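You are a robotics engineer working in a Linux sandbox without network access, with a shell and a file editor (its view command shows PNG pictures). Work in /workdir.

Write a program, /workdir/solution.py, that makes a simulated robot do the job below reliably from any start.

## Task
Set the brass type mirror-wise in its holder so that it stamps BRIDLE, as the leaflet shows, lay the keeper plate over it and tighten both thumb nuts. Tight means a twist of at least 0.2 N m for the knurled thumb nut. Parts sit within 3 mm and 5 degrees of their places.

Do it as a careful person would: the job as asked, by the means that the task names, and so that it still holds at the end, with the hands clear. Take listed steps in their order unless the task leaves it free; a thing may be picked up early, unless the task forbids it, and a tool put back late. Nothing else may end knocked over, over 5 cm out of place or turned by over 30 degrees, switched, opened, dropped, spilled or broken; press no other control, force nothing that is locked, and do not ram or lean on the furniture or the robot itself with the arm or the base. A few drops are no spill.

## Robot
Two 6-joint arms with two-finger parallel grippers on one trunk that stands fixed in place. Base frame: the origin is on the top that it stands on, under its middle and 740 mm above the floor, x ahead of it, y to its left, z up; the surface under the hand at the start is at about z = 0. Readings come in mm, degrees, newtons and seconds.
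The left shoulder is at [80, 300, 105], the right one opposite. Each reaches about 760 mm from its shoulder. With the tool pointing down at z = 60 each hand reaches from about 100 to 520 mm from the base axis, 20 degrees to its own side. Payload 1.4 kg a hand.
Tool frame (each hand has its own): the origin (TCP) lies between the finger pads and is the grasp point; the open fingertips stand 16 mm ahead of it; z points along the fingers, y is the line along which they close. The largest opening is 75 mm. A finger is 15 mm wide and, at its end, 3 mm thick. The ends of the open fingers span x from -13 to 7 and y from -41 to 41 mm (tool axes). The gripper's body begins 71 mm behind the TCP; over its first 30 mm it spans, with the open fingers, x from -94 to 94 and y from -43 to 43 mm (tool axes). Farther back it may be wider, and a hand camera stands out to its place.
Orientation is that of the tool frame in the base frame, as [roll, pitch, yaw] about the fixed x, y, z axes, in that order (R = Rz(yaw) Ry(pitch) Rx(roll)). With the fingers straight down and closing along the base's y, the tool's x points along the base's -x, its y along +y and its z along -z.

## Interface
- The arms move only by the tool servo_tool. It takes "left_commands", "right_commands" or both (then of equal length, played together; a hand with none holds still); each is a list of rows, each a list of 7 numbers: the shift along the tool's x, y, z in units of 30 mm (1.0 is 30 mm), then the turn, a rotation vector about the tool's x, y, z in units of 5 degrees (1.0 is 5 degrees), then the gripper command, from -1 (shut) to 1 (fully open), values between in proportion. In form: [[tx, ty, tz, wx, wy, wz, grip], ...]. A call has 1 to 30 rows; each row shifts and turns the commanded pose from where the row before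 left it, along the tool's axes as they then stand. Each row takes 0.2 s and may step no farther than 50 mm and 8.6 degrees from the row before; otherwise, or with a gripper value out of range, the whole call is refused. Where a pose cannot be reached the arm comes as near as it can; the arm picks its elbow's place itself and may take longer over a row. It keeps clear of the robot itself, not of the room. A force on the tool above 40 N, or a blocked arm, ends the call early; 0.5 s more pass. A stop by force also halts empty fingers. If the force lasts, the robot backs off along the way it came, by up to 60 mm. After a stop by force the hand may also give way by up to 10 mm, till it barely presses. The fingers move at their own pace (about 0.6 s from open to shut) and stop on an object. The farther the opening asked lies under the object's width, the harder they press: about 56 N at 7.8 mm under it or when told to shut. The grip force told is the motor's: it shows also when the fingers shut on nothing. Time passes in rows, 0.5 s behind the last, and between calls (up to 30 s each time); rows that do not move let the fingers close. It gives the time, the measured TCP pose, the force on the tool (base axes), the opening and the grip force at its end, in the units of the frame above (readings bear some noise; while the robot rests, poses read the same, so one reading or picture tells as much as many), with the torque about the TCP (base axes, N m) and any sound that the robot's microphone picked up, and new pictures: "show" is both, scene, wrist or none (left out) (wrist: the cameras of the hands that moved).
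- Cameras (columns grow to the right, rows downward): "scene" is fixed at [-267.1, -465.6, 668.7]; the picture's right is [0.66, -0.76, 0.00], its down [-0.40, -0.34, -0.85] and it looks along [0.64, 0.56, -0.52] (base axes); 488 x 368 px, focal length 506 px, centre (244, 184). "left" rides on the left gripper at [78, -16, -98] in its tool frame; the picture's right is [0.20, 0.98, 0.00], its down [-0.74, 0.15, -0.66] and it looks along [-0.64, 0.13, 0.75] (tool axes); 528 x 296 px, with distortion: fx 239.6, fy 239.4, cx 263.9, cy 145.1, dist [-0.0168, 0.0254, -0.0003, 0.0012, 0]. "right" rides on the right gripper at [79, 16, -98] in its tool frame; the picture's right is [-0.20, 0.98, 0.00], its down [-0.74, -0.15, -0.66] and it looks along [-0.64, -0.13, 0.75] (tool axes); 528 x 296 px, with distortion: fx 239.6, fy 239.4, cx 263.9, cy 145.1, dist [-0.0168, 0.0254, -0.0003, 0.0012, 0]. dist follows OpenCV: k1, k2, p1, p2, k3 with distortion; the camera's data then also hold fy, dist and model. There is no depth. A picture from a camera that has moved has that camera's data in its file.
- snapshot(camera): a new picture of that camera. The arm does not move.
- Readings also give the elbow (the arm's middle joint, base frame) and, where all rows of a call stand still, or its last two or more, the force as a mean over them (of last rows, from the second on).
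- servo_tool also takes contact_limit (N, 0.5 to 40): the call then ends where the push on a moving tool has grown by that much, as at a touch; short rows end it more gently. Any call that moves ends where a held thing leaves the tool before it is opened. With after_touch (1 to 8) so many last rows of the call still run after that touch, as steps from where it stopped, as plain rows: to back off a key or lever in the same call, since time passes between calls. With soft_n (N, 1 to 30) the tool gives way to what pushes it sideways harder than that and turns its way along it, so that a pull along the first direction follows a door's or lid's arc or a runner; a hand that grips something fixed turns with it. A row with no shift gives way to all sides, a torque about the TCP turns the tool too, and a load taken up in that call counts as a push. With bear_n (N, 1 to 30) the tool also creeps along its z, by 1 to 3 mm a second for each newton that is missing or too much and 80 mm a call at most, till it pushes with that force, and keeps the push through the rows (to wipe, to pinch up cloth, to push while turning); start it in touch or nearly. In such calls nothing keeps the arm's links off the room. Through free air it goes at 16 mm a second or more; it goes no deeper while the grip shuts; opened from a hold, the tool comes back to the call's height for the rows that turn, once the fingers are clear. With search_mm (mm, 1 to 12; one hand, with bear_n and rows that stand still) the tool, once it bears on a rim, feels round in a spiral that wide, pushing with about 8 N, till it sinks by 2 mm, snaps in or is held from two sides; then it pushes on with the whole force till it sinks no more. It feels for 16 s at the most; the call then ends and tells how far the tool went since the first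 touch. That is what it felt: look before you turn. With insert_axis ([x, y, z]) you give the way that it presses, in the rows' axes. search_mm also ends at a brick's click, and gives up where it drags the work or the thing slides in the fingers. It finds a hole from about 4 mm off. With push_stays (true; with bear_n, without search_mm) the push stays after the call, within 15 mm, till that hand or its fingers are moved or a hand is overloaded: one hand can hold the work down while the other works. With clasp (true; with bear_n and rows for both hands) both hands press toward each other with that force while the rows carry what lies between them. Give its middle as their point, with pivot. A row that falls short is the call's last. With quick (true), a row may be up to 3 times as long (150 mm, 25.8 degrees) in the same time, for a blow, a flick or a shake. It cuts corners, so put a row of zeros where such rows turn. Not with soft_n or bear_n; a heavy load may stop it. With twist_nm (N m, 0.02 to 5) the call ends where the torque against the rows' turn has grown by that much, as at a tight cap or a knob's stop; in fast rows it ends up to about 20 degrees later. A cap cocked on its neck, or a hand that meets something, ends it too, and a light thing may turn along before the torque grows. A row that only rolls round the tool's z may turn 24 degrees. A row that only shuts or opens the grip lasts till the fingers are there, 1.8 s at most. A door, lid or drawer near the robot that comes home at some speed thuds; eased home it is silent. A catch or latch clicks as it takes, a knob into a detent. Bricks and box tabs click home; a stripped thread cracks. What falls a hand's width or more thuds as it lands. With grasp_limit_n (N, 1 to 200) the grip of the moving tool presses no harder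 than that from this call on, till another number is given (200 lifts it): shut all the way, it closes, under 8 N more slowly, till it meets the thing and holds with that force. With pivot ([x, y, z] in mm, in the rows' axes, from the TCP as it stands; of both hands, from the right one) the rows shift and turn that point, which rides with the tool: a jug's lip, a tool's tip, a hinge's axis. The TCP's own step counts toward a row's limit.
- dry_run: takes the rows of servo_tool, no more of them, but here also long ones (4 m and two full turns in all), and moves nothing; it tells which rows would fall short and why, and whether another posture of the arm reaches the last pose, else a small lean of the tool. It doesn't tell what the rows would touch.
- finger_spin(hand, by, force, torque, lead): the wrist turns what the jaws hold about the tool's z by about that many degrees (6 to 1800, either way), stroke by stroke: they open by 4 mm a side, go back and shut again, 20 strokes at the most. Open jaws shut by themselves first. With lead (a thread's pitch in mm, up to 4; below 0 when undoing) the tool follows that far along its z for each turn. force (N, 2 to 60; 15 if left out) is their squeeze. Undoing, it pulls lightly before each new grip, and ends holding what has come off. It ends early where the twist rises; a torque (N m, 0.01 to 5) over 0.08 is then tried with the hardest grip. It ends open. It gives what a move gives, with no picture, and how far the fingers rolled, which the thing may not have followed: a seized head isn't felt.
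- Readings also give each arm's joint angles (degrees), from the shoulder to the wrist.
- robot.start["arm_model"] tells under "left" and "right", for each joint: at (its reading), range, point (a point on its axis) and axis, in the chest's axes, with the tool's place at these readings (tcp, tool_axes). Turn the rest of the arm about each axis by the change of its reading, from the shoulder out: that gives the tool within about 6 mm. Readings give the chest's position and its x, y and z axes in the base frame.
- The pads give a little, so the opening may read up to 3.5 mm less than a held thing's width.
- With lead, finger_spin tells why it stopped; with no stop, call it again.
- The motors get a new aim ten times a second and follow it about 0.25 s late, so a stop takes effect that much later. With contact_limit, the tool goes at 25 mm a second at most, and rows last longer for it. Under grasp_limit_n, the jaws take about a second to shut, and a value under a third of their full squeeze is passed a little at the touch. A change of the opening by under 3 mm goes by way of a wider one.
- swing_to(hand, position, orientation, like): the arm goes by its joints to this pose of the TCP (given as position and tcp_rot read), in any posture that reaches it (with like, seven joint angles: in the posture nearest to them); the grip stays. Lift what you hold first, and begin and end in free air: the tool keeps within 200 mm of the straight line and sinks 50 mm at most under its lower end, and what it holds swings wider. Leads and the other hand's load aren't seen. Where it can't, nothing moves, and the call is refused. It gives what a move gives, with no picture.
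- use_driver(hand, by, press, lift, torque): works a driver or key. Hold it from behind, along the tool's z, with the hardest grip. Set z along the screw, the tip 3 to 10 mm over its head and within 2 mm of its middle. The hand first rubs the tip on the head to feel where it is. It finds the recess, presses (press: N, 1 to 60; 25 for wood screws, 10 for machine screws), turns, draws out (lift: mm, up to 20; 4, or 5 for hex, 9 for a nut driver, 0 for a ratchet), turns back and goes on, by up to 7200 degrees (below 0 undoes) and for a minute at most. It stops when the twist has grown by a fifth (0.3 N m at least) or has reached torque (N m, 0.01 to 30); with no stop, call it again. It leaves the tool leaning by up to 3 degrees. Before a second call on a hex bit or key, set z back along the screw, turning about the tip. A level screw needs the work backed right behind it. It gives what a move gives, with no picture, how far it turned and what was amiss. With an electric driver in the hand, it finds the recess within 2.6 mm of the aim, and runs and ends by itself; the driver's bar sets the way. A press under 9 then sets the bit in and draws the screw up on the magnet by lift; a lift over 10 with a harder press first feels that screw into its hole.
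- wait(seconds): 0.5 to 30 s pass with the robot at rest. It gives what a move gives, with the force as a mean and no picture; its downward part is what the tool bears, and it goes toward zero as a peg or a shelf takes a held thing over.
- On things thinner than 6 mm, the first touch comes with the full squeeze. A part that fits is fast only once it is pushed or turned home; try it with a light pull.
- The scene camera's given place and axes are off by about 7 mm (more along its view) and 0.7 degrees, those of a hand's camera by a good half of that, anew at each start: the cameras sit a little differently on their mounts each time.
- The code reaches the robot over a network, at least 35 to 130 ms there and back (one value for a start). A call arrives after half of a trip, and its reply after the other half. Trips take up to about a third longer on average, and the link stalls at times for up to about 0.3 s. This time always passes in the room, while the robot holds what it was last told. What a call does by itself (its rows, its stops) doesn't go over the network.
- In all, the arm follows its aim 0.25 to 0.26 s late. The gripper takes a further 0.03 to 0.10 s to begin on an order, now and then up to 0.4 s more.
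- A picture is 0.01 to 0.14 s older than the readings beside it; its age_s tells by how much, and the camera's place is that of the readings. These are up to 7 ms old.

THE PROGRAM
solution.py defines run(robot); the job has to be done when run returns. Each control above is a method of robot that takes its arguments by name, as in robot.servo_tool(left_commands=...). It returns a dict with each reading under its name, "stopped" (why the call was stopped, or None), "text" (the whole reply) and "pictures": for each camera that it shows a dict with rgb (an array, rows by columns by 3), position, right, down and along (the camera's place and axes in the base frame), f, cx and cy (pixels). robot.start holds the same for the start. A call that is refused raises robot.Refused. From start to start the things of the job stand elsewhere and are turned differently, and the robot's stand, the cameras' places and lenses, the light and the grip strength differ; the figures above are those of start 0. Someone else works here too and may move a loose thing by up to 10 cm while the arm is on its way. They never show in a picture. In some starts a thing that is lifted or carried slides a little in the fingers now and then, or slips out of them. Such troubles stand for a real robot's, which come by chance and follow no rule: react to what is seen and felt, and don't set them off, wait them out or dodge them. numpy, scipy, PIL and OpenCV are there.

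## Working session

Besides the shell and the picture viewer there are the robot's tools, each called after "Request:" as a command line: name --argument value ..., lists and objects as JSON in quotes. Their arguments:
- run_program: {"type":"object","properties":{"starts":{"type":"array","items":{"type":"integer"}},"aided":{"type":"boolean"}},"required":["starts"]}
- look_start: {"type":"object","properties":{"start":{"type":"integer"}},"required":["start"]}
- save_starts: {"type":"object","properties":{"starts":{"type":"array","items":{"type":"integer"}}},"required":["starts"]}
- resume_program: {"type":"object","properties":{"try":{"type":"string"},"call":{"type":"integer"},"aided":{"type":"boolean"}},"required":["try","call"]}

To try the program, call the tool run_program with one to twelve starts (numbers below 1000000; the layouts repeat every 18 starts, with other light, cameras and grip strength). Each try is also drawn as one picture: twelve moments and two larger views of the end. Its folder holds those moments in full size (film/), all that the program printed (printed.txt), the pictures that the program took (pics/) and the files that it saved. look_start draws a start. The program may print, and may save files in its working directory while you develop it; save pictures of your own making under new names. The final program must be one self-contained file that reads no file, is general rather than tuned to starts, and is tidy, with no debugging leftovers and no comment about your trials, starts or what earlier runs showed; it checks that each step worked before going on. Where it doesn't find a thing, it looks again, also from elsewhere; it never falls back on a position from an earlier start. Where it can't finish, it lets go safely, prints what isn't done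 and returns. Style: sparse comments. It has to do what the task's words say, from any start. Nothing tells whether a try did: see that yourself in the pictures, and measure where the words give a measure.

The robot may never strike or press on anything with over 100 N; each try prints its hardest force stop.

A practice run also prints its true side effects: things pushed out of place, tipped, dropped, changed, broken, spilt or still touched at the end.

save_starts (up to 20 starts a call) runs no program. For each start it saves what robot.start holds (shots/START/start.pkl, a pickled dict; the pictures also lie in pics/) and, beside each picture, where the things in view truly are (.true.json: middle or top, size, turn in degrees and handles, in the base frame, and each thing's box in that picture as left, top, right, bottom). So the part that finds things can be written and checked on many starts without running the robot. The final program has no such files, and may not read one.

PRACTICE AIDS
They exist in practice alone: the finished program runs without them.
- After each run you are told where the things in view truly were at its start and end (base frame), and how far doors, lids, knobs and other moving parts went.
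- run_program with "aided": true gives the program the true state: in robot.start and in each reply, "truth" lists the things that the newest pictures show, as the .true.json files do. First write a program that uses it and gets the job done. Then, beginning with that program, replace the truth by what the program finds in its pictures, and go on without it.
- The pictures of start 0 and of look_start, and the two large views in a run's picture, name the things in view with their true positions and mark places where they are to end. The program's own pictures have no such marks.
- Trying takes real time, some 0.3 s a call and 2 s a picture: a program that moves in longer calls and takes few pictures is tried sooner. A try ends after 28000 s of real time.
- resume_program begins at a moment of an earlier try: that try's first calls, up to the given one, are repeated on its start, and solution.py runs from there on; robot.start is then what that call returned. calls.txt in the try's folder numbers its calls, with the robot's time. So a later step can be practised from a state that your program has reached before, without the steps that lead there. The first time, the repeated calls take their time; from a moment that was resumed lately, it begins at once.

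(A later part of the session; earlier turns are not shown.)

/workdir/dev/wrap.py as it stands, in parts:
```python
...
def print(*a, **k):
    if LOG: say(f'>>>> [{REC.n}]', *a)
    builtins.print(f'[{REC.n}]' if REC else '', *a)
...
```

View /tmp/m.png

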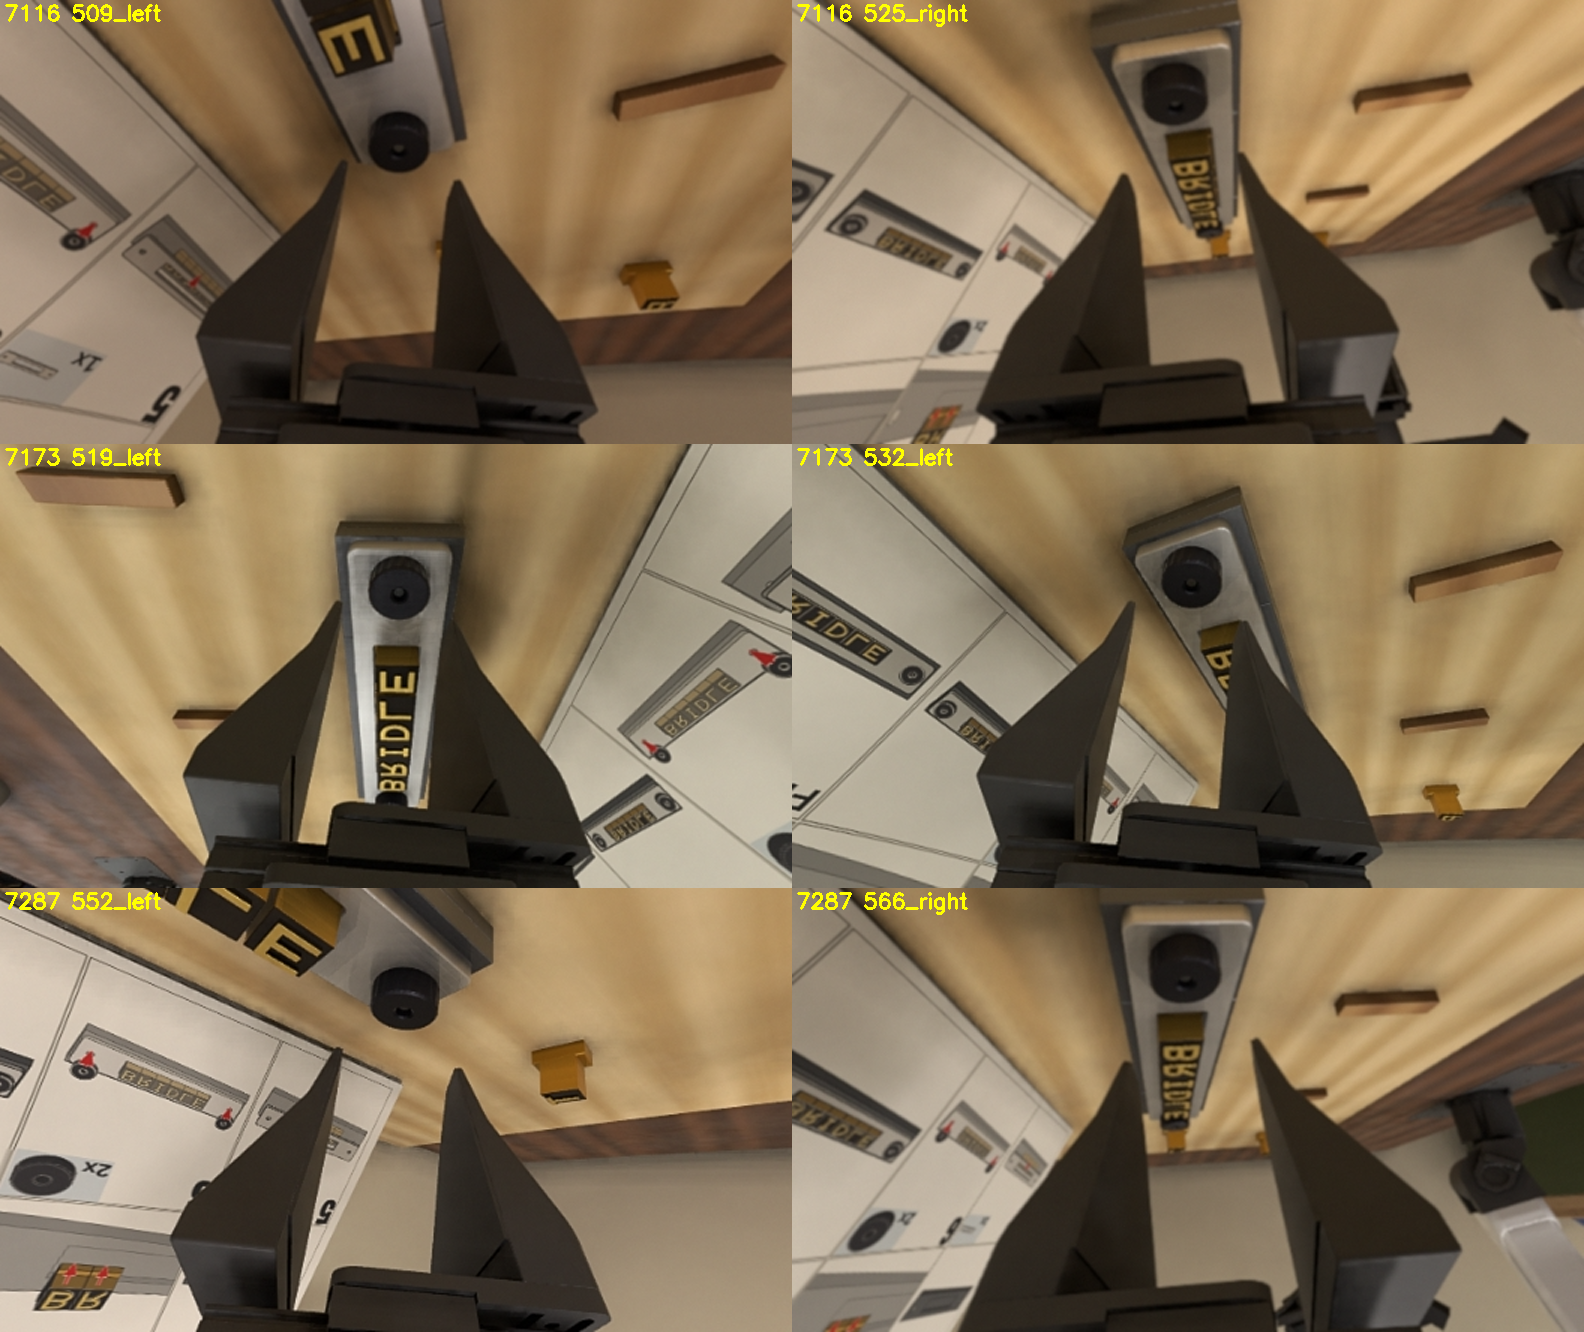

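Request:
run_program --starts '[8009,8028,8047,8066,8085,8104,8123,8142,8161,8180,8199,8218]' --aided false

```text
start 8009: the program ran to its end; ended at 976 s after 456 calls; force stops 0; side effects: none; picture: runs/030_start8009/film.png
truly, at the start (base frame, mm): brass letter b block middle [292.0, 95.0, 26.0], turned 23.0 degrees; brass letter r block middle [424.0, 234.0, 26.0], turned -74.0 degrees; brass letter i block middle [305.0, 35.0, 26.0], turned -47.0 degrees; brass letter d block middle [439.0, 441.0, 26.0], turned 129.0 degrees; brass letter l block middle [447.0, -108.0, 26.0], turned -65.0 degrees; brass letter e block middle [152.0, 175.0, 26.0], turned 39.0 degrees; slotted keeper plate middle [235.0, 185.0, 23.0], turned -90.0 degrees; knurled thumb nut middle [335.0, 328.0, 15.0], turned 11.0 degrees; knurled thumb nut middle [337.0, -251.0, 15.0], turned 175.0 degrees; brass letter t block middle [360.0, 370.0, 26.0], turned -97.0 degrees; steel type holder middle [365.0, 135.0, 28.0], turned -90.0 degrees; brass type work board middle [400.0, 135.0, 10.0], turned -90.0 degrees; brass type leaflet middle [579.0, 135.0, 142.0], turned -90.0 degrees; brass letter h block middle [220.0, -170.0, 26.0], turned -84.0 degrees; brass letter p block middle [220.0, 440.0, 26.0], turned -95.0 degrees; coiled belt strap middle [647.0, 276.0, 446.0], turned -113.0 degrees
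truly, at the end (base frame, mm): brass letter b block middle [364.0, 84.0, 36.0], turned -90.0 degrees; brass letter r block middle [365.0, 104.0, 36.0], turned -90.0 degrees; brass letter i block middle [365.0, 124.0, 36.0], turned -90.0 degrees; brass letter d block middle [364.0, 144.0, 36.0], turned -90.0 degrees; brass letter l block middle [365.0, 164.0, 36.0], turned -90.0 degrees; brass letter e block middle [365.0, 186.0, 36.0], turned -90.0 degrees; slotted keeper plate middle [364.0, 135.0, 33.0], turned -90.0 degrees; knurled thumb nut middle [364.0, 235.0, 43.0], turned -14.0 degrees; knurled thumb nut middle [365.0, 35.0, 43.0], turned -153.0 degrees; brass letter p block middle [220.0, 440.0, 26.0], turned -95.0 degrees; brass letter t block middle [360.0, 370.0, 26.0], turned -97.0 degrees; steel type holder middle [365.0, 135.0, 28.0], turned -90.0 degrees; brass type work board middle [400.0, 135.0, 10.0], turned -90.0 degrees; brass type leaflet middle [579.0, 135.0, 142.0], turned -90.0 degrees
Setback: the E block slipped out of the hand.
Setback: the E block slipped out of the hand.
Setback: the E block was not caught.
The type is set to stamp BRIDLE, the keeper plate is on and both nuts are tight.

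start 8028: the program ran to its end; ended at 849 s after 415 calls; force stops 0; side effects: none; picture: runs/030_start8028/film.png
truly, at the start (base frame, mm): brass letter b block middle [238.0, 26.0, 26.0], turned 53.0 degrees; brass letter r block middle [501.0, 318.0, 26.0], turned -38.0 degrees; brass letter i block middle [412.0, -124.0, 26.0], turned 80.0 degrees; brass letter d block middle [439.0, 458.0, 26.0], turned -64.0 degrees; brass letter l block middle [352.0, 51.0, 26.0], turned 85.0 degrees; brass letter e block middle [355.0, 187.0, 26.0], turned 27.0 degrees; slotted keeper plate middle [285.0, 185.0, 23.0], turned -90.0 degrees; knurled thumb nut middle [478.0, 207.0, 15.0], turned -5.0 degrees; knurled thumb nut middle [438.0, -254.0, 15.0], turned 26.0 degrees; brass letter t block middle [410.0, 370.0, 26.0], turned -97.0 degrees; steel type holder middle [415.0, 135.0, 28.0], turned -90.0 degrees; brass type work board middle [450.0, 135.0, 10.0], turned -90.0 degrees; brass letter h block middle [270.0, -170.0, 26.0], turned -84.0 degrees; brass letter p block middle [270.0, 440.0, 26.0], turned -95.0 degrees; brass type leaflet middle [629.0, 135.0, 142.0], turned -90.0 degrees; coiled belt strap middle [697.0, 276.0, 446.0], turned -113.0 degrees
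truly, at the end (base frame, mm): brass letter b block middle [415.0, 84.0, 36.0], turned -90.0 degrees; brass letter r block middle [415.0, 104.0, 36.0], turned -90.0 degrees; brass letter i block middle [415.0, 124.0, 36.0], turned 90.0 degrees; brass letter d block middle [415.0, 144.0, 36.0], turned -90.0 degrees; brass letter l block middle [415.0, 164.0, 36.0], turned -90.0 degrees; brass letter e block middle [415.0, 186.0, 36.0], turned -91.0 degrees; slotted keeper plate middle [414.0, 134.0, 33.0], turned -90.0 degrees; knurled thumb nut middle [414.0, 35.0, 43.0], turned -34.0 degrees; knurled thumb nut middle [414.0, 235.0, 43.0], turned 2.0 degrees; brass letter p block middle [270.0, 440.0, 26.0], turned -95.0 degrees; brass letter t block middle [410.0, 370.0, 26.0], turned -97.0 degrees; steel type holder middle [414.0, 135.0, 28.0], turned -90.0 degrees; brass type work board middle [450.0, 135.0, 10.0], turned -90.0 degrees; brass type leaflet middle [629.0, 135.0, 142.0], turned -90.0 degrees
The type is set to stamp BRIDLE, the keeper plate is on and both nuts are tight.

start 8047: the program ran to its end; ended at 843 s after 427 calls; force stops 0; side effects: none; picture: runs/030_start8047/film.png
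truly, at the start (base frame, mm): brass letter b block middle [438.0, -191.0, 26.0], turned -152.0 degrees; brass letter i block middle [469.0, -106.0, 26.0], turned 14.0 degrees; brass letter l block middle [342.0, -144.0, 26.0], turned -163.0 degrees; brass letter e block middle [494.0, 256.0, 26.0], turned 88.0 degrees; slotted keeper plate middle [285.0, 185.0, 23.0], turned -90.0 degrees; knurled thumb nut middle [481.0, 148.0, 15.0], turned -114.0 degrees; knurled thumb nut middle [310.0, 26.0, 15.0], turned -30.0 degrees; brass letter t block middle [410.0, 370.0, 26.0], turned -97.0 degrees; steel type holder middle [415.0, 135.0, 28.0], turned -90.0 degrees; brass type work board middle [450.0, 135.0, 10.0], turned -90.0 degrees; brass letter h block middle [270.0, -170.0, 26.0], turned -84.0 degrees; brass type leaflet middle [629.0, 135.0, 142.0], turned -90.0 degrees
truly, at the end (base frame, mm): brass letter b block middle [415.0, 84.0, 36.0], turned -90.0 degrees; brass letter r block middle [415.0, 104.0, 36.0], turned -90.0 degrees; brass letter i block middle [415.0, 124.0, 36.0], turned 90.0 degrees; brass letter d block middle [415.0, 144.0, 36.0], turned -90.0 degrees; brass letter l block middle [415.0, 164.0, 36.0], turned -90.0 degrees; brass letter e block middle [415.0, 185.0, 36.0], turned -90.0 degrees; slotted keeper plate middle [414.0, 134.0, 33.0], turned -90.0 degrees; knurled thumb nut middle [415.0, 235.0, 43.0], turned -156.0 degrees; knurled thumb nut middle [415.0, 35.0, 43.0], turned -32.0 degrees; brass letter p block middle [270.0, 440.0, 26.0], turned -95.0 degrees; brass letter t block middle [410.0, 370.0, 26.0], turned -97.0 degrees; brass letter h block middle [270.0, -170.0, 26.0], turned -84.0 degrees; steel type holder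 middle [415.0, 135.0, 28.0], turned -90.0 degrees; brass type work board middle [450.0, 135.0, 10.0], turned -90.0 degrees; brass type leaflet middle [629.0, 135.0, 142.0], turned -90.0 degrees
The type is set to stamp BRIDLE, the keeper plate is on and both nuts are tight.

start 8066: the program ran to its end; ended at 842 s after 433 calls; force stops 0; side effects: none; picture: runs/030_start8066/film.png
truly, at the start (base frame, mm): brass letter b block middle [428.0, -115.0, 26.0], turned 82.0 degrees; brass letter r block middle [316.0, 341.0, 26.0], turned 145.0 degrees; brass letter i block middle [445.0, -179.0, 26.0], turned -45.0 degrees; brass letter d block middle [504.0, 454.0, 26.0], turned -58.0 degrees; brass letter l block middle [277.0, 49.0, 26.0], turned -31.0 degrees; brass letter e block middle [544.0, 30.0, 26.0], turned -6.0 degrees; slotted keeper plate middle [335.0, 135.0, 23.0], turned -90.0 degrees; knurled thumb nut middle [547.0, 305.0, 15.0], turned 160.0 degrees; knurled thumb nut middle [483.0, -306.0, 15.0], turned -112.0 degrees; brass letter t block middle [460.0, 320.0, 26.0], turned -97.0 degrees; brass letter h block middle [320.0, -220.0, 26.0], turned -84.0 degrees; brass letter p block middle [320.0, 390.0, 26.0], turned -95.0 degrees; steel type holder middle [465.0, 85.0, 28.0], turned -90.0 degrees; brass type work board middle [500.0, 85.0, 10.0], turned -90.0 degrees; brass type leaflet middle [679.0, 85.0, 142.0], turned -90.0 degrees
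truly, at the end (base frame, mm): brass letter b block middle [465.0, 34.0, 36.0], turned -90.0 degrees; brass letter r block middle [465.0, 54.0, 36.0], turned -90.0 degrees; brass letter i block middle [465.0, 74.0, 36.0], turned -90.0 degrees; brass letter d block middle [465.0, 94.0, 36.0], turned -90.0 degrees; brass letter l block middle [466.0, 114.0, 36.0], turned -90.0 degrees; brass letter e block middle [465.0, 136.0, 36.0], turned -90.0 degrees; slotted keeper plate middle [464.0, 84.0, 33.0], turned -90.0 degrees; knurled thumb nut middle [465.0, 185.0, 43.0], turned 103.0 degrees; knurled thumb nut middle [465.0, -15.0, 43.0], turned -82.0 degrees; brass letter p block middle [320.0, 390.0, 26.0], turned -95.0 degrees; brass letter h block middle [320.0, -220.0, 26.0], turned -84.0 degrees; brass letter t block middle [460.0, 320.0, 26.0], turned -97.0 degrees; steel type holder middle [465.0, 85.0, 28.0], turned -90.0 degrees; brass type work board middle [500.0, 85.0, 10.0], turned -90.0 degrees
The type is set to stamp BRIDLE, the keeper plate is on and both nuts are tight.

start 8085: the program ran to its end; ended at 826 s after 411 calls; force stops 0; side effects: none; picture: runs/030_start8085/film.png
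truly, at the start (base frame, mm): brass letter b block middle [352.0, 105.0, 26.0], turned -80.0 degrees; brass letter r block middle [492.0, 451.0, 26.0], turned -101.0 degrees; brass letter i block middle [287.0, -223.0, 26.0], turned -108.0 degrees; brass letter d block middle [194.0, 343.0, 26.0], turned -13.0 degrees; brass letter l block middle [244.0, 17.0, 26.0], turned -85.0 degrees; brass letter e block middle [504.0, 161.0, 26.0], turned -173.0 degrees; slotted keeper plate middle [285.0, 185.0, 23.0], turned -90.0 degrees; knurled thumb nut middle [362.0, 497.0, 15.0], turned 95.0 degrees; knurled thumb nut middle [193.0, 44.0, 15.0], turned -158.0 degrees; brass letter t block middle [410.0, 370.0, 26.0], turned -97.0 degrees; steel type holder middle [415.0, 135.0, 28.0], turned -90.0 degrees; brass type work board middle [450.0, 135.0, 10.0], turned -90.0 degrees; brass letter h block middle [270.0, -170.0, 26.0], turned -84.0 degrees; brass letter p block middle [270.0, 440.0, 26.0], turned -95.0 degrees; brass type leaflet middle [629.0, 135.0, 142.0], turned -90.0 degrees
truly, at the end (base frame, mm): brass letter b block middle [415.0, 84.0, 36.0], turned -90.0 degrees; brass letter r block middle [415.0, 104.0, 36.0], turned -90.0 degrees; brass letter i block middle [415.0, 124.0, 36.0], turned -90.0 degrees; brass letter d block middle [415.0, 144.0, 36.0], turned -90.0 degrees; brass letter l block middle [415.0, 164.0, 36.0], turned -90.0 degrees; brass letter e block middle [415.0, 186.0, 36.0], turned -90.0 degrees; slotted keeper plate middle [415.0, 135.0, 33.0], turned -89.0 degrees; knurled thumb nut middle [415.0, 235.0, 43.0], turned 78.0 degrees; knurled thumb nut middle [415.0, 35.0, 43.0], turned 161.0 degrees; brass letter p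 block middle [270.0, 440.0, 26.0], turned -95.0 degrees; brass letter t block middle [410.0, 370.0, 26.0], turned -97.0 degrees; steel type holder middle [415.0, 135.0, 28.0], turned -90.0 degrees; brass type work board middle [450.0, 135.0, 10.0], turned -90.0 degrees; brass type leaflet middle [629.0, 135.0, 142.0], turned -90.0 degrees
The type is set to stamp BRIDLE, the keeper plate is on and both nuts are tight.

start 8104: the program ran to its end; ended at 822 s after 410 calls; force stops 0; side effects: none; picture: runs/030_start8104/film.png
truly, at the start (base frame, mm): brass letter b block middle [432.0, -147.0, 26.0], turned 103.0 degrees; brass letter r block middle [483.0, 177.0, 26.0], turned 128.0 degrees; brass letter i block middle [174.0, 18.0, 26.0], turned -149.0 degrees; brass letter d block middle [369.0, 444.0, 26.0], turned 14.0 degrees; brass letter l block middle [197.0, 118.0, 26.0], turned -139.0 degrees; brass letter e block middle [211.0, 416.0, 26.0], turned 5.0 degrees; slotted keeper plate middle [285.0, 185.0, 23.0], turned -90.0 degrees; knurled thumb nut middle [451.0, 517.0, 15.0], turned 28.0 degrees; knurled thumb nut middle [470.0, -89.0, 15.0], turned 57.0 degrees; brass letter p block middle [270.0, 440.0, 26.0], turned -95.0 degrees; brass letter h block middle [270.0, -170.0, 26.0], turned -84.0 degrees; brass letter t block middle [410.0, 370.0, 26.0], turned -97.0 degrees; steel type holder middle [415.0, 135.0, 28.0], turned -90.0 degrees; brass type work board middle [450.0, 135.0, 10.0], turned -90.0 degrees
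truly, at the end (base frame, mm): brass letter b block middle [415.0, 84.0, 36.0], turned -90.0 degrees; brass letter r block middle [415.0, 104.0, 36.0], turned -90.0 degrees; brass letter i block middle [415.0, 124.0, 36.0], turned -90.0 degrees; brass letter d block middle [415.0, 144.0, 36.0], turned -90.0 degrees; brass letter l block middle [415.0, 164.0, 36.0], turned -90.0 degrees; brass letter e block middle [415.0, 186.0, 36.0], turned -90.0 degrees; slotted keeper plate middle [415.0, 134.0, 33.0], turned -91.0 degrees; knurled thumb nut middle [415.0, 235.0, 43.0], turned -56.0 degrees; knurled thumb nut middle [414.0, 35.0, 43.0], turned 41.0 degrees; brass letter p block middle [270.0, 440.0, 26.0], turned -95.0 degrees; brass letter t block middle [410.0, 370.0, 26.0], turned -97.0 degrees; brass letter h block middle [270.0, -170.0, 26.0], turned -84.0 degrees; steel type holder middle [415.0, 135.0, 28.0], turned -90.0 degrees; brass type work board middle [450.0, 135.0, 10.0], turned -90.0 degrees; brass type leaflet middle [629.0, 135.0, 142.0], turned -90.0 degrees
The type is set to stamp BRIDLE, the keeper plate is on and both nuts are tight.

start 8123: the program ran to its end; ended at 835 s after 431 calls; force stops 0; side effects: none; picture: runs/030_start8123/film.png
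truly, at the start (base frame, mm): brass letter b block middle [267.0, -209.0, 26.0], turned -97.0 degrees; brass letter r block middle [236.0, 286.0, 26.0], turned 111.0 degrees; brass letter i block middle [543.0, -122.0, 26.0], turned -143.0 degrees; brass letter d block middle [550.0, 258.0, 26.0], turned 58.0 degrees; brass letter l block middle [464.0, -310.0, 26.0], turned 50.0 degrees; brass letter e block middle [271.0, 88.0, 26.0], turned 141.0 degrees; slotted keeper plate middle [335.0, 135.0, 23.0], turned -90.0 degrees; knurled thumb nut middle [438.0, 252.0, 15.0], turned 159.0 degrees; brass letter t block middle [460.0, 320.0, 26.0], turned -97.0 degrees; brass letter h block middle [320.0, -220.0, 26.0], turned -84.0 degrees; brass letter p block middle [320.0, 390.0, 26.0], turned -95.0 degrees; steel type holder middle [465.0, 85.0, 28.0], turned -90.0 degrees; brass type work board middle [500.0, 85.0, 10.0], turned -90.0 degrees; brass type leaflet middle [679.0, 85.0, 142.0], turned -90.0 degrees
truly, at the end (base frame, mm): brass letter b block middle [465.0, 34.0, 36.0], turned -90.0 degrees; brass letter r block middle [466.0, 54.0, 36.0], turned -90.0 degrees; brass letter i block middle [466.0, 74.0, 36.0], turned -90.0 degrees; brass letter d block middle [466.0, 94.0, 36.0], turned -90.0 degrees; brass letter l block middle [466.0, 114.0, 36.0], turned -90.0 degrees; brass letter e block middle [466.0, 136.0, 36.0], turned -90.0 degrees; slotted keeper plate middle [464.0, 85.0, 33.0], turned -90.0 degrees; knurled thumb nut middle [465.0, 185.0, 43.0], turned 136.0 degrees; knurled thumb nut middle [465.0, -15.0, 43.0], turned -56.0 degrees; brass letter p block middle [320.0, 390.0, 26.0], turned -95.0 degrees; brass letter h block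 middle [320.0, -220.0, 26.0], turned -84.0 degrees; brass letter t block middle [460.0, 320.0, 26.0], turned -97.0 degrees; steel type holder middle [465.0, 85.0, 28.0], turned -90.0 degrees; brass type work board middle [500.0, 85.0, 10.0], turned -90.0 degrees
The type is set to stamp BRIDLE, the keeper plate is on and both nuts are tight.

start 8142: the program ran to its end; ended at 885 s after 450 calls; force stops 0; side effects: none; picture: runs/030_start8142/film.png
truly, at the start (base frame, mm): brass letter b block middle [257.0, -148.0, 26.0], turned 147.0 degrees; brass letter r block middle [459.0, 387.0, 26.0], turned -178.0 degrees; brass letter i block middle [257.0, 45.0, 26.0], turned 45.0 degrees; brass letter d block middle [512.0, 385.0, 26.0], turned 29.0 degrees; brass letter l block middle [439.0, -107.0, 26.0], turned -24.0 degrees; brass letter e block middle [521.0, 139.0, 26.0], turned 177.0 degrees; slotted keeper plate middle [335.0, 135.0, 23.0], turned -90.0 degrees; knurled thumb nut middle [510.0, 447.0, 15.0], turned -50.0 degrees; knurled thumb nut middle [403.0, -295.0, 15.0], turned -149.0 degrees; brass letter t block middle [460.0, 320.0, 26.0], turned -97.0 degrees; brass letter h block middle [320.0, -220.0, 26.0], turned -84.0 degrees; brass letter p block middle [320.0, 390.0, 26.0], turned -95.0 degrees; steel type holder middle [465.0, 85.0, 28.0], turned -90.0 degrees; brass type work board middle [500.0, 85.0, 10.0], turned -90.0 degrees; brass type leaflet middle [679.0, 85.0, 142.0], turned -90.0 degrees
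truly, at the end (base frame, mm): brass letter b block middle [465.0, 34.0, 36.0], turned -90.0 degrees; brass letter r block middle [465.0, 54.0, 36.0], turned -90.0 degrees; brass letter i block middle [465.0, 74.0, 36.0], turned 90.0 degrees; brass letter d block middle [465.0, 94.0, 36.0], turned -90.0 degrees; brass letter l block middle [465.0, 114.0, 36.0], turned -90.0 degrees; brass letter e block middle [465.0, 136.0, 36.0], turned -90.0 degrees; slotted keeper plate middle [464.0, 84.0, 33.0], turned -90.0 degrees; knurled thumb nut middle [465.0, 185.0, 43.0], turned -108.0 degrees; knurled thumb nut middle [465.0, -15.0, 43.0], turned -119.0 degrees; brass letter p block middle [320.0, 390.0, 26.0], turned -95.0 degrees; brass letter h block middle [320.0, -220.0, 26.0], turned -84.0 degrees; brass letter t block middle [460.0, 320.0, 26.0], turned -97.0 degrees; steel type holder middle [465.0, 85.0, 28.0], turned -90.0 degrees; brass type work board middle [500.0, 85.0, 10.0], turned -90.0 degrees
The type is set to stamp BRIDLE, the keeper plate is on and both nuts are tight.

start 8161: the program ran to its end; ended at 873 s after 472 calls; force stops 0; side effects: none; picture: runs/030_start8161/film.png
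truly, at the start (base frame, mm): brass letter b block middle [402.0, 176.0, 26.0], turned -101.0 degrees; brass letter r block middle [517.0, 406.0, 26.0], turned -179.0 degrees; brass letter i block middle [532.0, -10.0, 26.0], turned -70.0 degrees; brass letter d block middle [400.0, 93.0, 26.0], turned 118.0 degrees; brass letter l block middle [422.0, -153.0, 26.0], turned 176.0 degrees; brass letter e block middle [461.0, 252.0, 26.0], turned -115.0 degrees; slotted keeper plate middle [335.0, 135.0, 23.0], turned -90.0 degrees; knurled thumb nut middle [390.0, 222.0, 15.0], turned 85.0 degrees; knurled thumb nut middle [478.0, -112.0, 15.0], turned 56.0 degrees; brass letter t block middle [460.0, 320.0, 26.0], turned -97.0 degrees; brass letter h block middle [320.0, -220.0, 26.0], turned -84.0 degrees; brass letter p block middle [320.0, 390.0, 26.0], turned -95.0 degrees; steel type holder middle [465.0, 85.0, 28.0], turned -90.0 degrees; brass type work board middle [500.0, 85.0, 10.0], turned -90.0 degrees; brass type leaflet middle [679.0, 85.0, 142.0], turned -90.0 degrees
truly, at the end (base frame, mm): brass letter b block middle [465.0, 34.0, 36.0], turned -90.0 degrees; brass letter r block middle [465.0, 54.0, 36.0], turned -90.0 degrees; brass letter i block middle [465.0, 74.0, 36.0], turned -90.0 degrees; brass letter d block middle [465.0, 94.0, 36.0], turned -90.0 degrees; brass letter l block middle [465.0, 114.0, 36.0], turned -90.0 degrees; brass letter e block middle [465.0, 135.0, 36.0], turned -91.0 degrees; slotted keeper plate middle [464.0, 85.0, 33.0], turned -90.0 degrees; knurled thumb nut middle [465.0, 185.0, 43.0], turned 75.0 degrees; knurled thumb nut middle [465.0, -15.0, 43.0], turned 57.0 degrees; brass letter p block middle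 [320.0, 390.0, 26.0], turned -95.0 degrees; brass letter h block middle [320.0, -220.0, 26.0], turned -84.0 degrees; brass letter t block middle [460.0, 320.0, 26.0], turned -97.0 degrees; steel type holder middle [465.0, 85.0, 28.0], turned -90.0 degrees; brass type work board middle [500.0, 85.0, 10.0], turned -90.0 degrees
The type is set to stamp BRIDLE, the keeper plate is on and both nuts are tight.

start 8180: the program ran to its end; ended at 927 s after 448 calls; force stops 0; side effects: none; picture: runs/030_start8180/film.png
truly, at the start (base frame, mm): brass letter b block middle [543.0, 66.0, 26.0], turned 129.0 degrees; brass letter r block middle [403.0, 87.0, 26.0], turned 82.0 degrees; brass letter i block middle [459.0, -196.0, 26.0], turned 163.0 degrees; brass letter d block middle [230.0, 98.0, 26.0], turned 98.0 degrees; brass letter l block middle [366.0, -161.0, 26.0], turned -27.0 degrees; brass letter e block middle [498.0, 471.0, 26.0], turned 155.0 degrees; slotted keeper plate middle [335.0, 135.0, 23.0], turned -90.0 degrees; knurled thumb nut middle [539.0, 286.0, 15.0], turned -14.0 degrees; knurled thumb nut middle [518.0, -120.0, 15.0], turned -62.0 degrees; brass letter t block middle [460.0, 320.0, 26.0], turned -97.0 degrees; brass letter h block middle [320.0, -220.0, 26.0], turned -84.0 degrees; brass letter p block middle [320.0, 390.0, 26.0], turned -95.0 degrees; steel type holder middle [465.0, 85.0, 28.0], turned -90.0 degrees; brass type work board middle [500.0, 85.0, 10.0], turned -90.0 degrees; brass type leaflet middle [679.0, 85.0, 142.0], turned -90.0 degrees
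truly, at the end (base frame, mm): brass letter b block middle [465.0, 34.0, 36.0], turned -90.0 degrees; brass letter r block middle [465.0, 54.0, 36.0], turned -90.0 degrees; brass letter i block middle [465.0, 74.0, 36.0], turned -90.0 degrees; brass letter d block middle [465.0, 94.0, 36.0], turned -90.0 degrees; brass letter l block middle [465.0, 114.0, 36.0], turned -90.0 degrees; brass letter e block middle [465.0, 136.0, 36.0], turned -91.0 degrees; slotted keeper plate middle [465.0, 85.0, 33.0], turned -91.0 degrees; knurled thumb nut middle [465.0, 185.0, 43.0], turned -36.0 degrees; knurled thumb nut middle [465.0, -15.0, 43.0], turned -76.0 degrees; brass letter p block middle [320.0, 390.0, 26.0], turned -95.0 degrees; brass letter h block middle [320.0, -220.0, 26.0], turned -84.0 degrees; brass letter t block middle [460.0, 320.0, 26.0], turned -97.0 degrees; steel type holder middle [465.0, 85.0, 28.0], turned -90.0 degrees; brass type work board middle [500.0, 85.0, 10.0], turned -90.0 degrees
The type is set to stamp BRIDLE, the keeper plate is on and both nuts are tight.

start 8199: the program ran to its end; ended at 933 s after 467 calls; force stops 0; side effects: none; picture: runs/030_start8199/film.png
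truly, at the start (base frame, mm): brass letter b block middle [356.0, -178.0, 26.0], turned -23.0 degrees; brass letter r block middle [334.0, 399.0, 26.0], turned -169.0 degrees; brass letter i block middle [232.0, 44.0, 26.0], turned 168.0 degrees; brass letter d block middle [218.0, 344.0, 26.0], turned 113.0 degrees; brass letter l block middle [416.0, -246.0, 26.0], turned -136.0 degrees; brass letter e block middle [355.0, 562.0, 10.0], turned 170.0 degrees; slotted keeper plate middle [285.0, 185.0, 23.0], turned -90.0 degrees; knurled thumb nut middle [301.0, 488.0, 15.0], turned -30.0 degrees; brass letter t block middle [410.0, 370.0, 26.0], turned -97.0 degrees; steel type holder middle [415.0, 135.0, 28.0], turned -90.0 degrees; brass type work board middle [450.0, 135.0, 10.0], turned -90.0 degrees; brass letter p block middle [270.0, 440.0, 26.0], turned -95.0 degrees; brass type leaflet middle [629.0, 135.0, 142.0], turned -90.0 degrees; coiled belt strap middle [697.0, 276.0, 446.0], turned -113.0 degrees
truly, at the end (base frame, mm): brass letter b block middle [415.0, 84.0, 36.0], turned -90.0 degrees; brass letter r block middle [415.0, 104.0, 36.0], turned -90.0 degrees; brass letter i block middle [415.0, 124.0, 36.0], turned -90.0 degrees; brass letter d block middle [415.0, 144.0, 36.0], turned -90.0 degrees; brass letter l block middle [415.0, 164.0, 36.0], turned -90.0 degrees; slotted keeper plate middle [416.0, 134.0, 33.0], turned -90.0 degrees; knurled thumb nut middle [415.0, 235.0, 43.0], turned -53.0 degrees; knurled thumb nut middle [415.0, 35.0, 43.0], turned 22.0 degrees; brass letter p block middle [270.0, 440.0, 26.0], turned -95.0 degrees; brass letter t block middle [410.0, 370.0, 26.0], turned -97.0 degrees; brass letter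 h block middle [270.0, -170.0, 26.0], turned -84.0 degrees; steel type holder middle [415.0, 135.0, 28.0], turned -90.0 degrees; brass type work board middle [450.0, 135.0, 10.0], turned -90.0 degrees; brass type leaflet middle [629.0, 135.0, 142.0], turned -90.0 degrees
The type is set to stamp BRIDLE, the keeper plate is on and both nuts are tight.

start 8218: the program ran to its end; ended at 745 s after 372 calls; force stops 0; side effects: none; picture: runs/030_start8218/film.png
truly, at the start (base frame, mm): brass letter b block middle [472.0, 118.0, 26.0], turned 1.0 degrees; brass letter r block middle [407.0, 501.0, 26.0], turned 158.0 degrees; brass letter i block middle [337.0, -242.0, 26.0], turned -139.0 degrees; brass letter d block middle [361.0, 494.0, 26.0], turned -151.0 degrees; brass letter l block middle [199.0, 149.0, 26.0], turned -128.0 degrees; brass letter e block middle [469.0, 451.0, 26.0], turned -172.0 degrees; slotted keeper plate middle [285.0, 185.0, 23.0], turned -90.0 degrees; knurled thumb nut middle [410.0, 294.0, 15.0], turned 58.0 degrees; knurled thumb nut middle [296.0, 17.0, 15.0], turned 27.0 degrees; brass letter p block middle [270.0, 440.0, 26.0], turned -95.0 degrees; brass letter t block middle [410.0, 370.0, 26.0], turned -97.0 degrees; steel type holder middle [415.0, 135.0, 28.0], turned -90.0 degrees; brass type work board middle [450.0, 135.0, 10.0], turned -90.0 degrees
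truly, at the end (base frame, mm): brass letter b block middle [415.0, 84.0, 36.0], turned -90.0 degrees; brass letter r block middle [415.0, 104.0, 36.0], turned -90.0 degrees; brass letter i block middle [415.0, 124.0, 36.0], turned -90.0 degrees; brass letter d block middle [415.0, 144.0, 36.0], turned -90.0 degrees; brass letter l block middle [415.0, 164.0, 36.0], turned -90.0 degrees; brass letter e block middle [415.0, 186.0, 36.0], turned -91.0 degrees; slotted keeper plate middle [416.0, 134.0, 33.0], turned -90.0 degrees; knurled thumb nut middle [415.0, 235.0, 43.0], turned 32.0 degrees; knurled thumb nut middle [414.0, 35.0, 43.0], turned -2.0 degrees; brass letter p block middle [270.0, 440.0, 26.0], turned -95.0 degrees; brass letter t block middle [410.0, 370.0, 26.0], turned -97.0 degrees; brass letter h block middle [270.0, -170.0, 26.0], turned -84.0 degrees; steel type holder middle [415.0, 135.0, 28.0], turned -90.0 degrees; brass type work board middle [450.0, 135.0, 10.0], turned -90.0 degrees; brass type leaflet middle [629.0, 135.0, 142.0], turned -90.0 degrees
The type is set to stamp BRIDLE, the keeper plate is on and both nuts are tight.
```

```bash
cd /workdir; cmp solution.py dev/final_v2.py && echo same; python3 - <<'E'
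import cv2,numpy as np,glob,os
def pics(d): return sorted(glob.glob(f'runs/{d}/pics/*.png'), key=lambda f:int(os.path.basename(f).split('_')[0]))
def tile(ps,cols,sc,out):
    ims=[]
    for p in ps:
        im=cv2.imread(p); im=cv2.resize(im,(int(528*sc),int(296*sc)),interpolation=cv2.INTER_CUBIC); cv2.putText(im,os.path.basename(p),(4,16),0,.55,(0,255,255),2); ims.append(im)
    while len(ims)%cols: ims.append(ims[0]*0)
    cv2.imwrite(out,np.vstack([np.hstack(ims[i:i+cols]) for i in range(0,len(ims),cols)]))
tile(pics('030_start8199')[-5:-1],2,1.3,'/tmp/m.png')
p=[f for f in pics('029_start7173') if 'right' in f]
print([os.path.basename(f) for f in p][:30])
tile(p[3:19],4,.75,'/tmp/m2.png')
E
```

```text
same
['000_right.png', '006_right.png', '009_right.png', '012_right.png', '014_right.png', '030_right.png', '040_right.png', '043_right.png', '053_right.png', '056_right.png', '058_right.png', '061_right.png', '161_right.png', '168_right.png', '297_right.png', '306_right.png', '308_right.png', '317_right.png']
```

View /tmp/m.png

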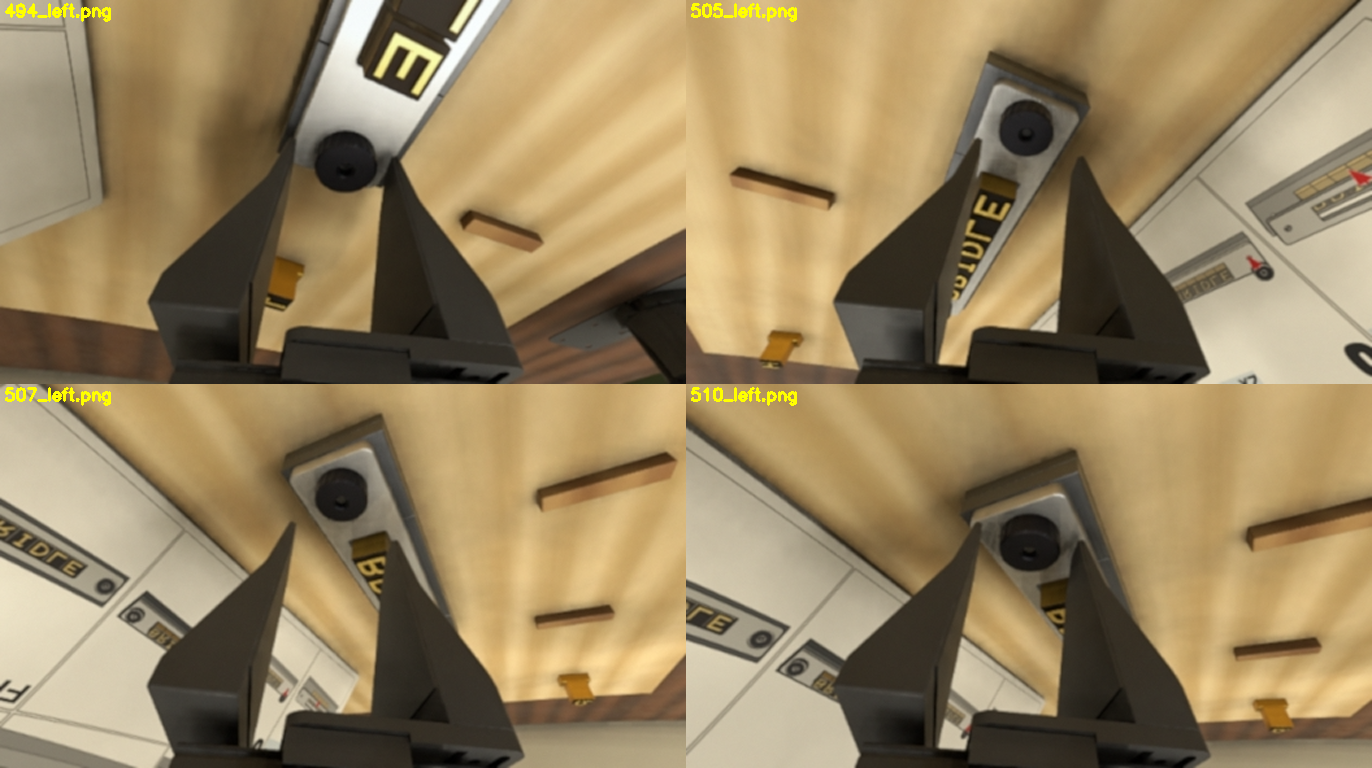

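View /tmp/m2.png

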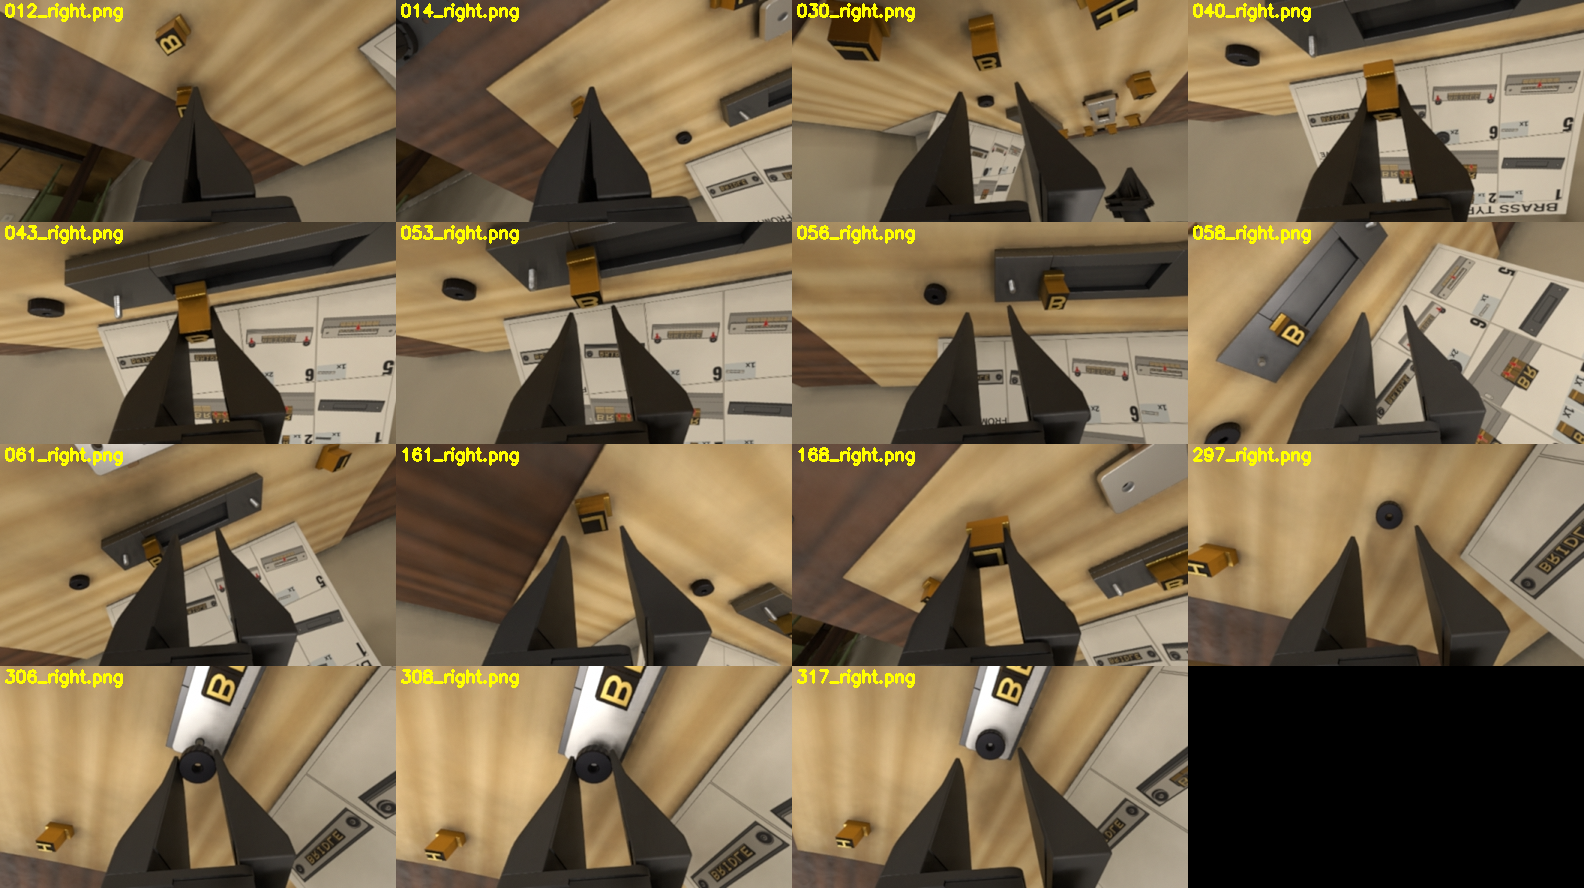

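```bash
cd /workdir && python3 - <<'E'
import cv2,numpy as np,glob,os
ps=[f for f in sorted(glob.glob('runs/029_start7173/pics/*.png')) if 61<int(os.path.basename(f).split('_')[0])<110][:8]
ims=[]
for p in ps:
    im=cv2.resize(cv2.imread(p),(396,222)); cv2.putText(im,os.path.basename(p),(4,16),0,.55,(0,255,255),2); ims.append(im)
while len(ims)%4: ims.append(ims[0]*0)
cv2.imwrite('/tmp/m.png',np.vstack([np.hstack(ims[i:i+4]) for i in range(0,len(ims),4)]))
E
cat runs/029_start*/printed.txt runs/030_start*/printed.txt | sort | uniq -c; grep -l slipped runs/029_start*/printed.txt runs/030_start*/printed.txt | wc -l
```

```text
      1 Setback: the B block is not at its place.
      3 Setback: the B block slipped out of the hand.
      2 Setback: the D block slipped out of the hand.
      4 Setback: the E block slipped out of the hand.
      1 Setback: the E block was not caught.
      1 Setback: the R block slipped out of the hand.
     24 The type is set to stamp BRIDLE, the keeper plate is on and both nuts are tight.
4
```

View /tmp/m.png

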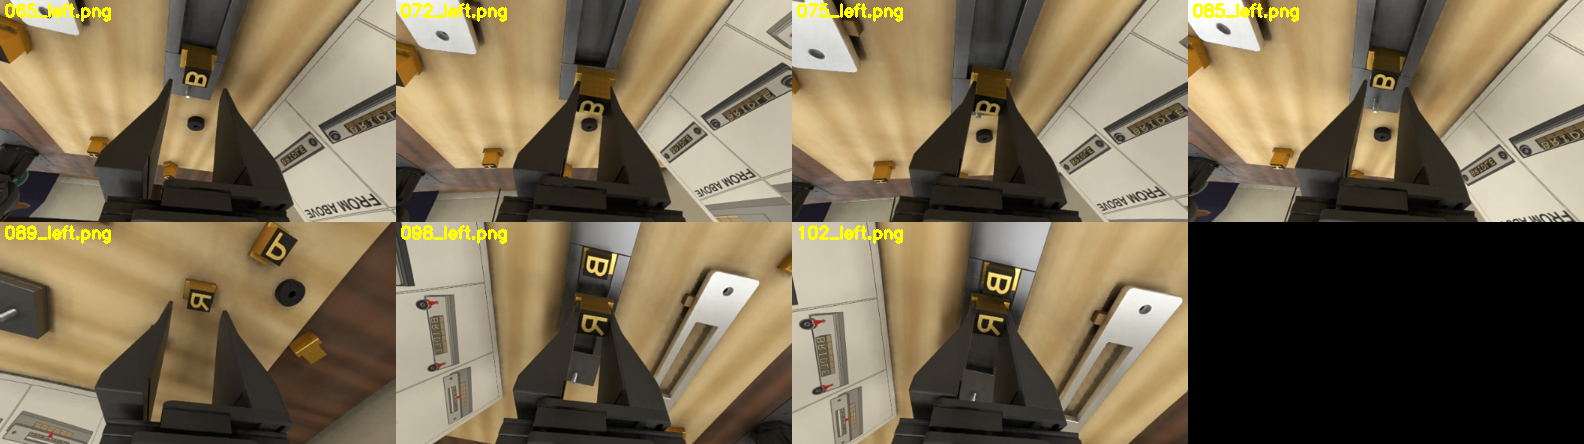

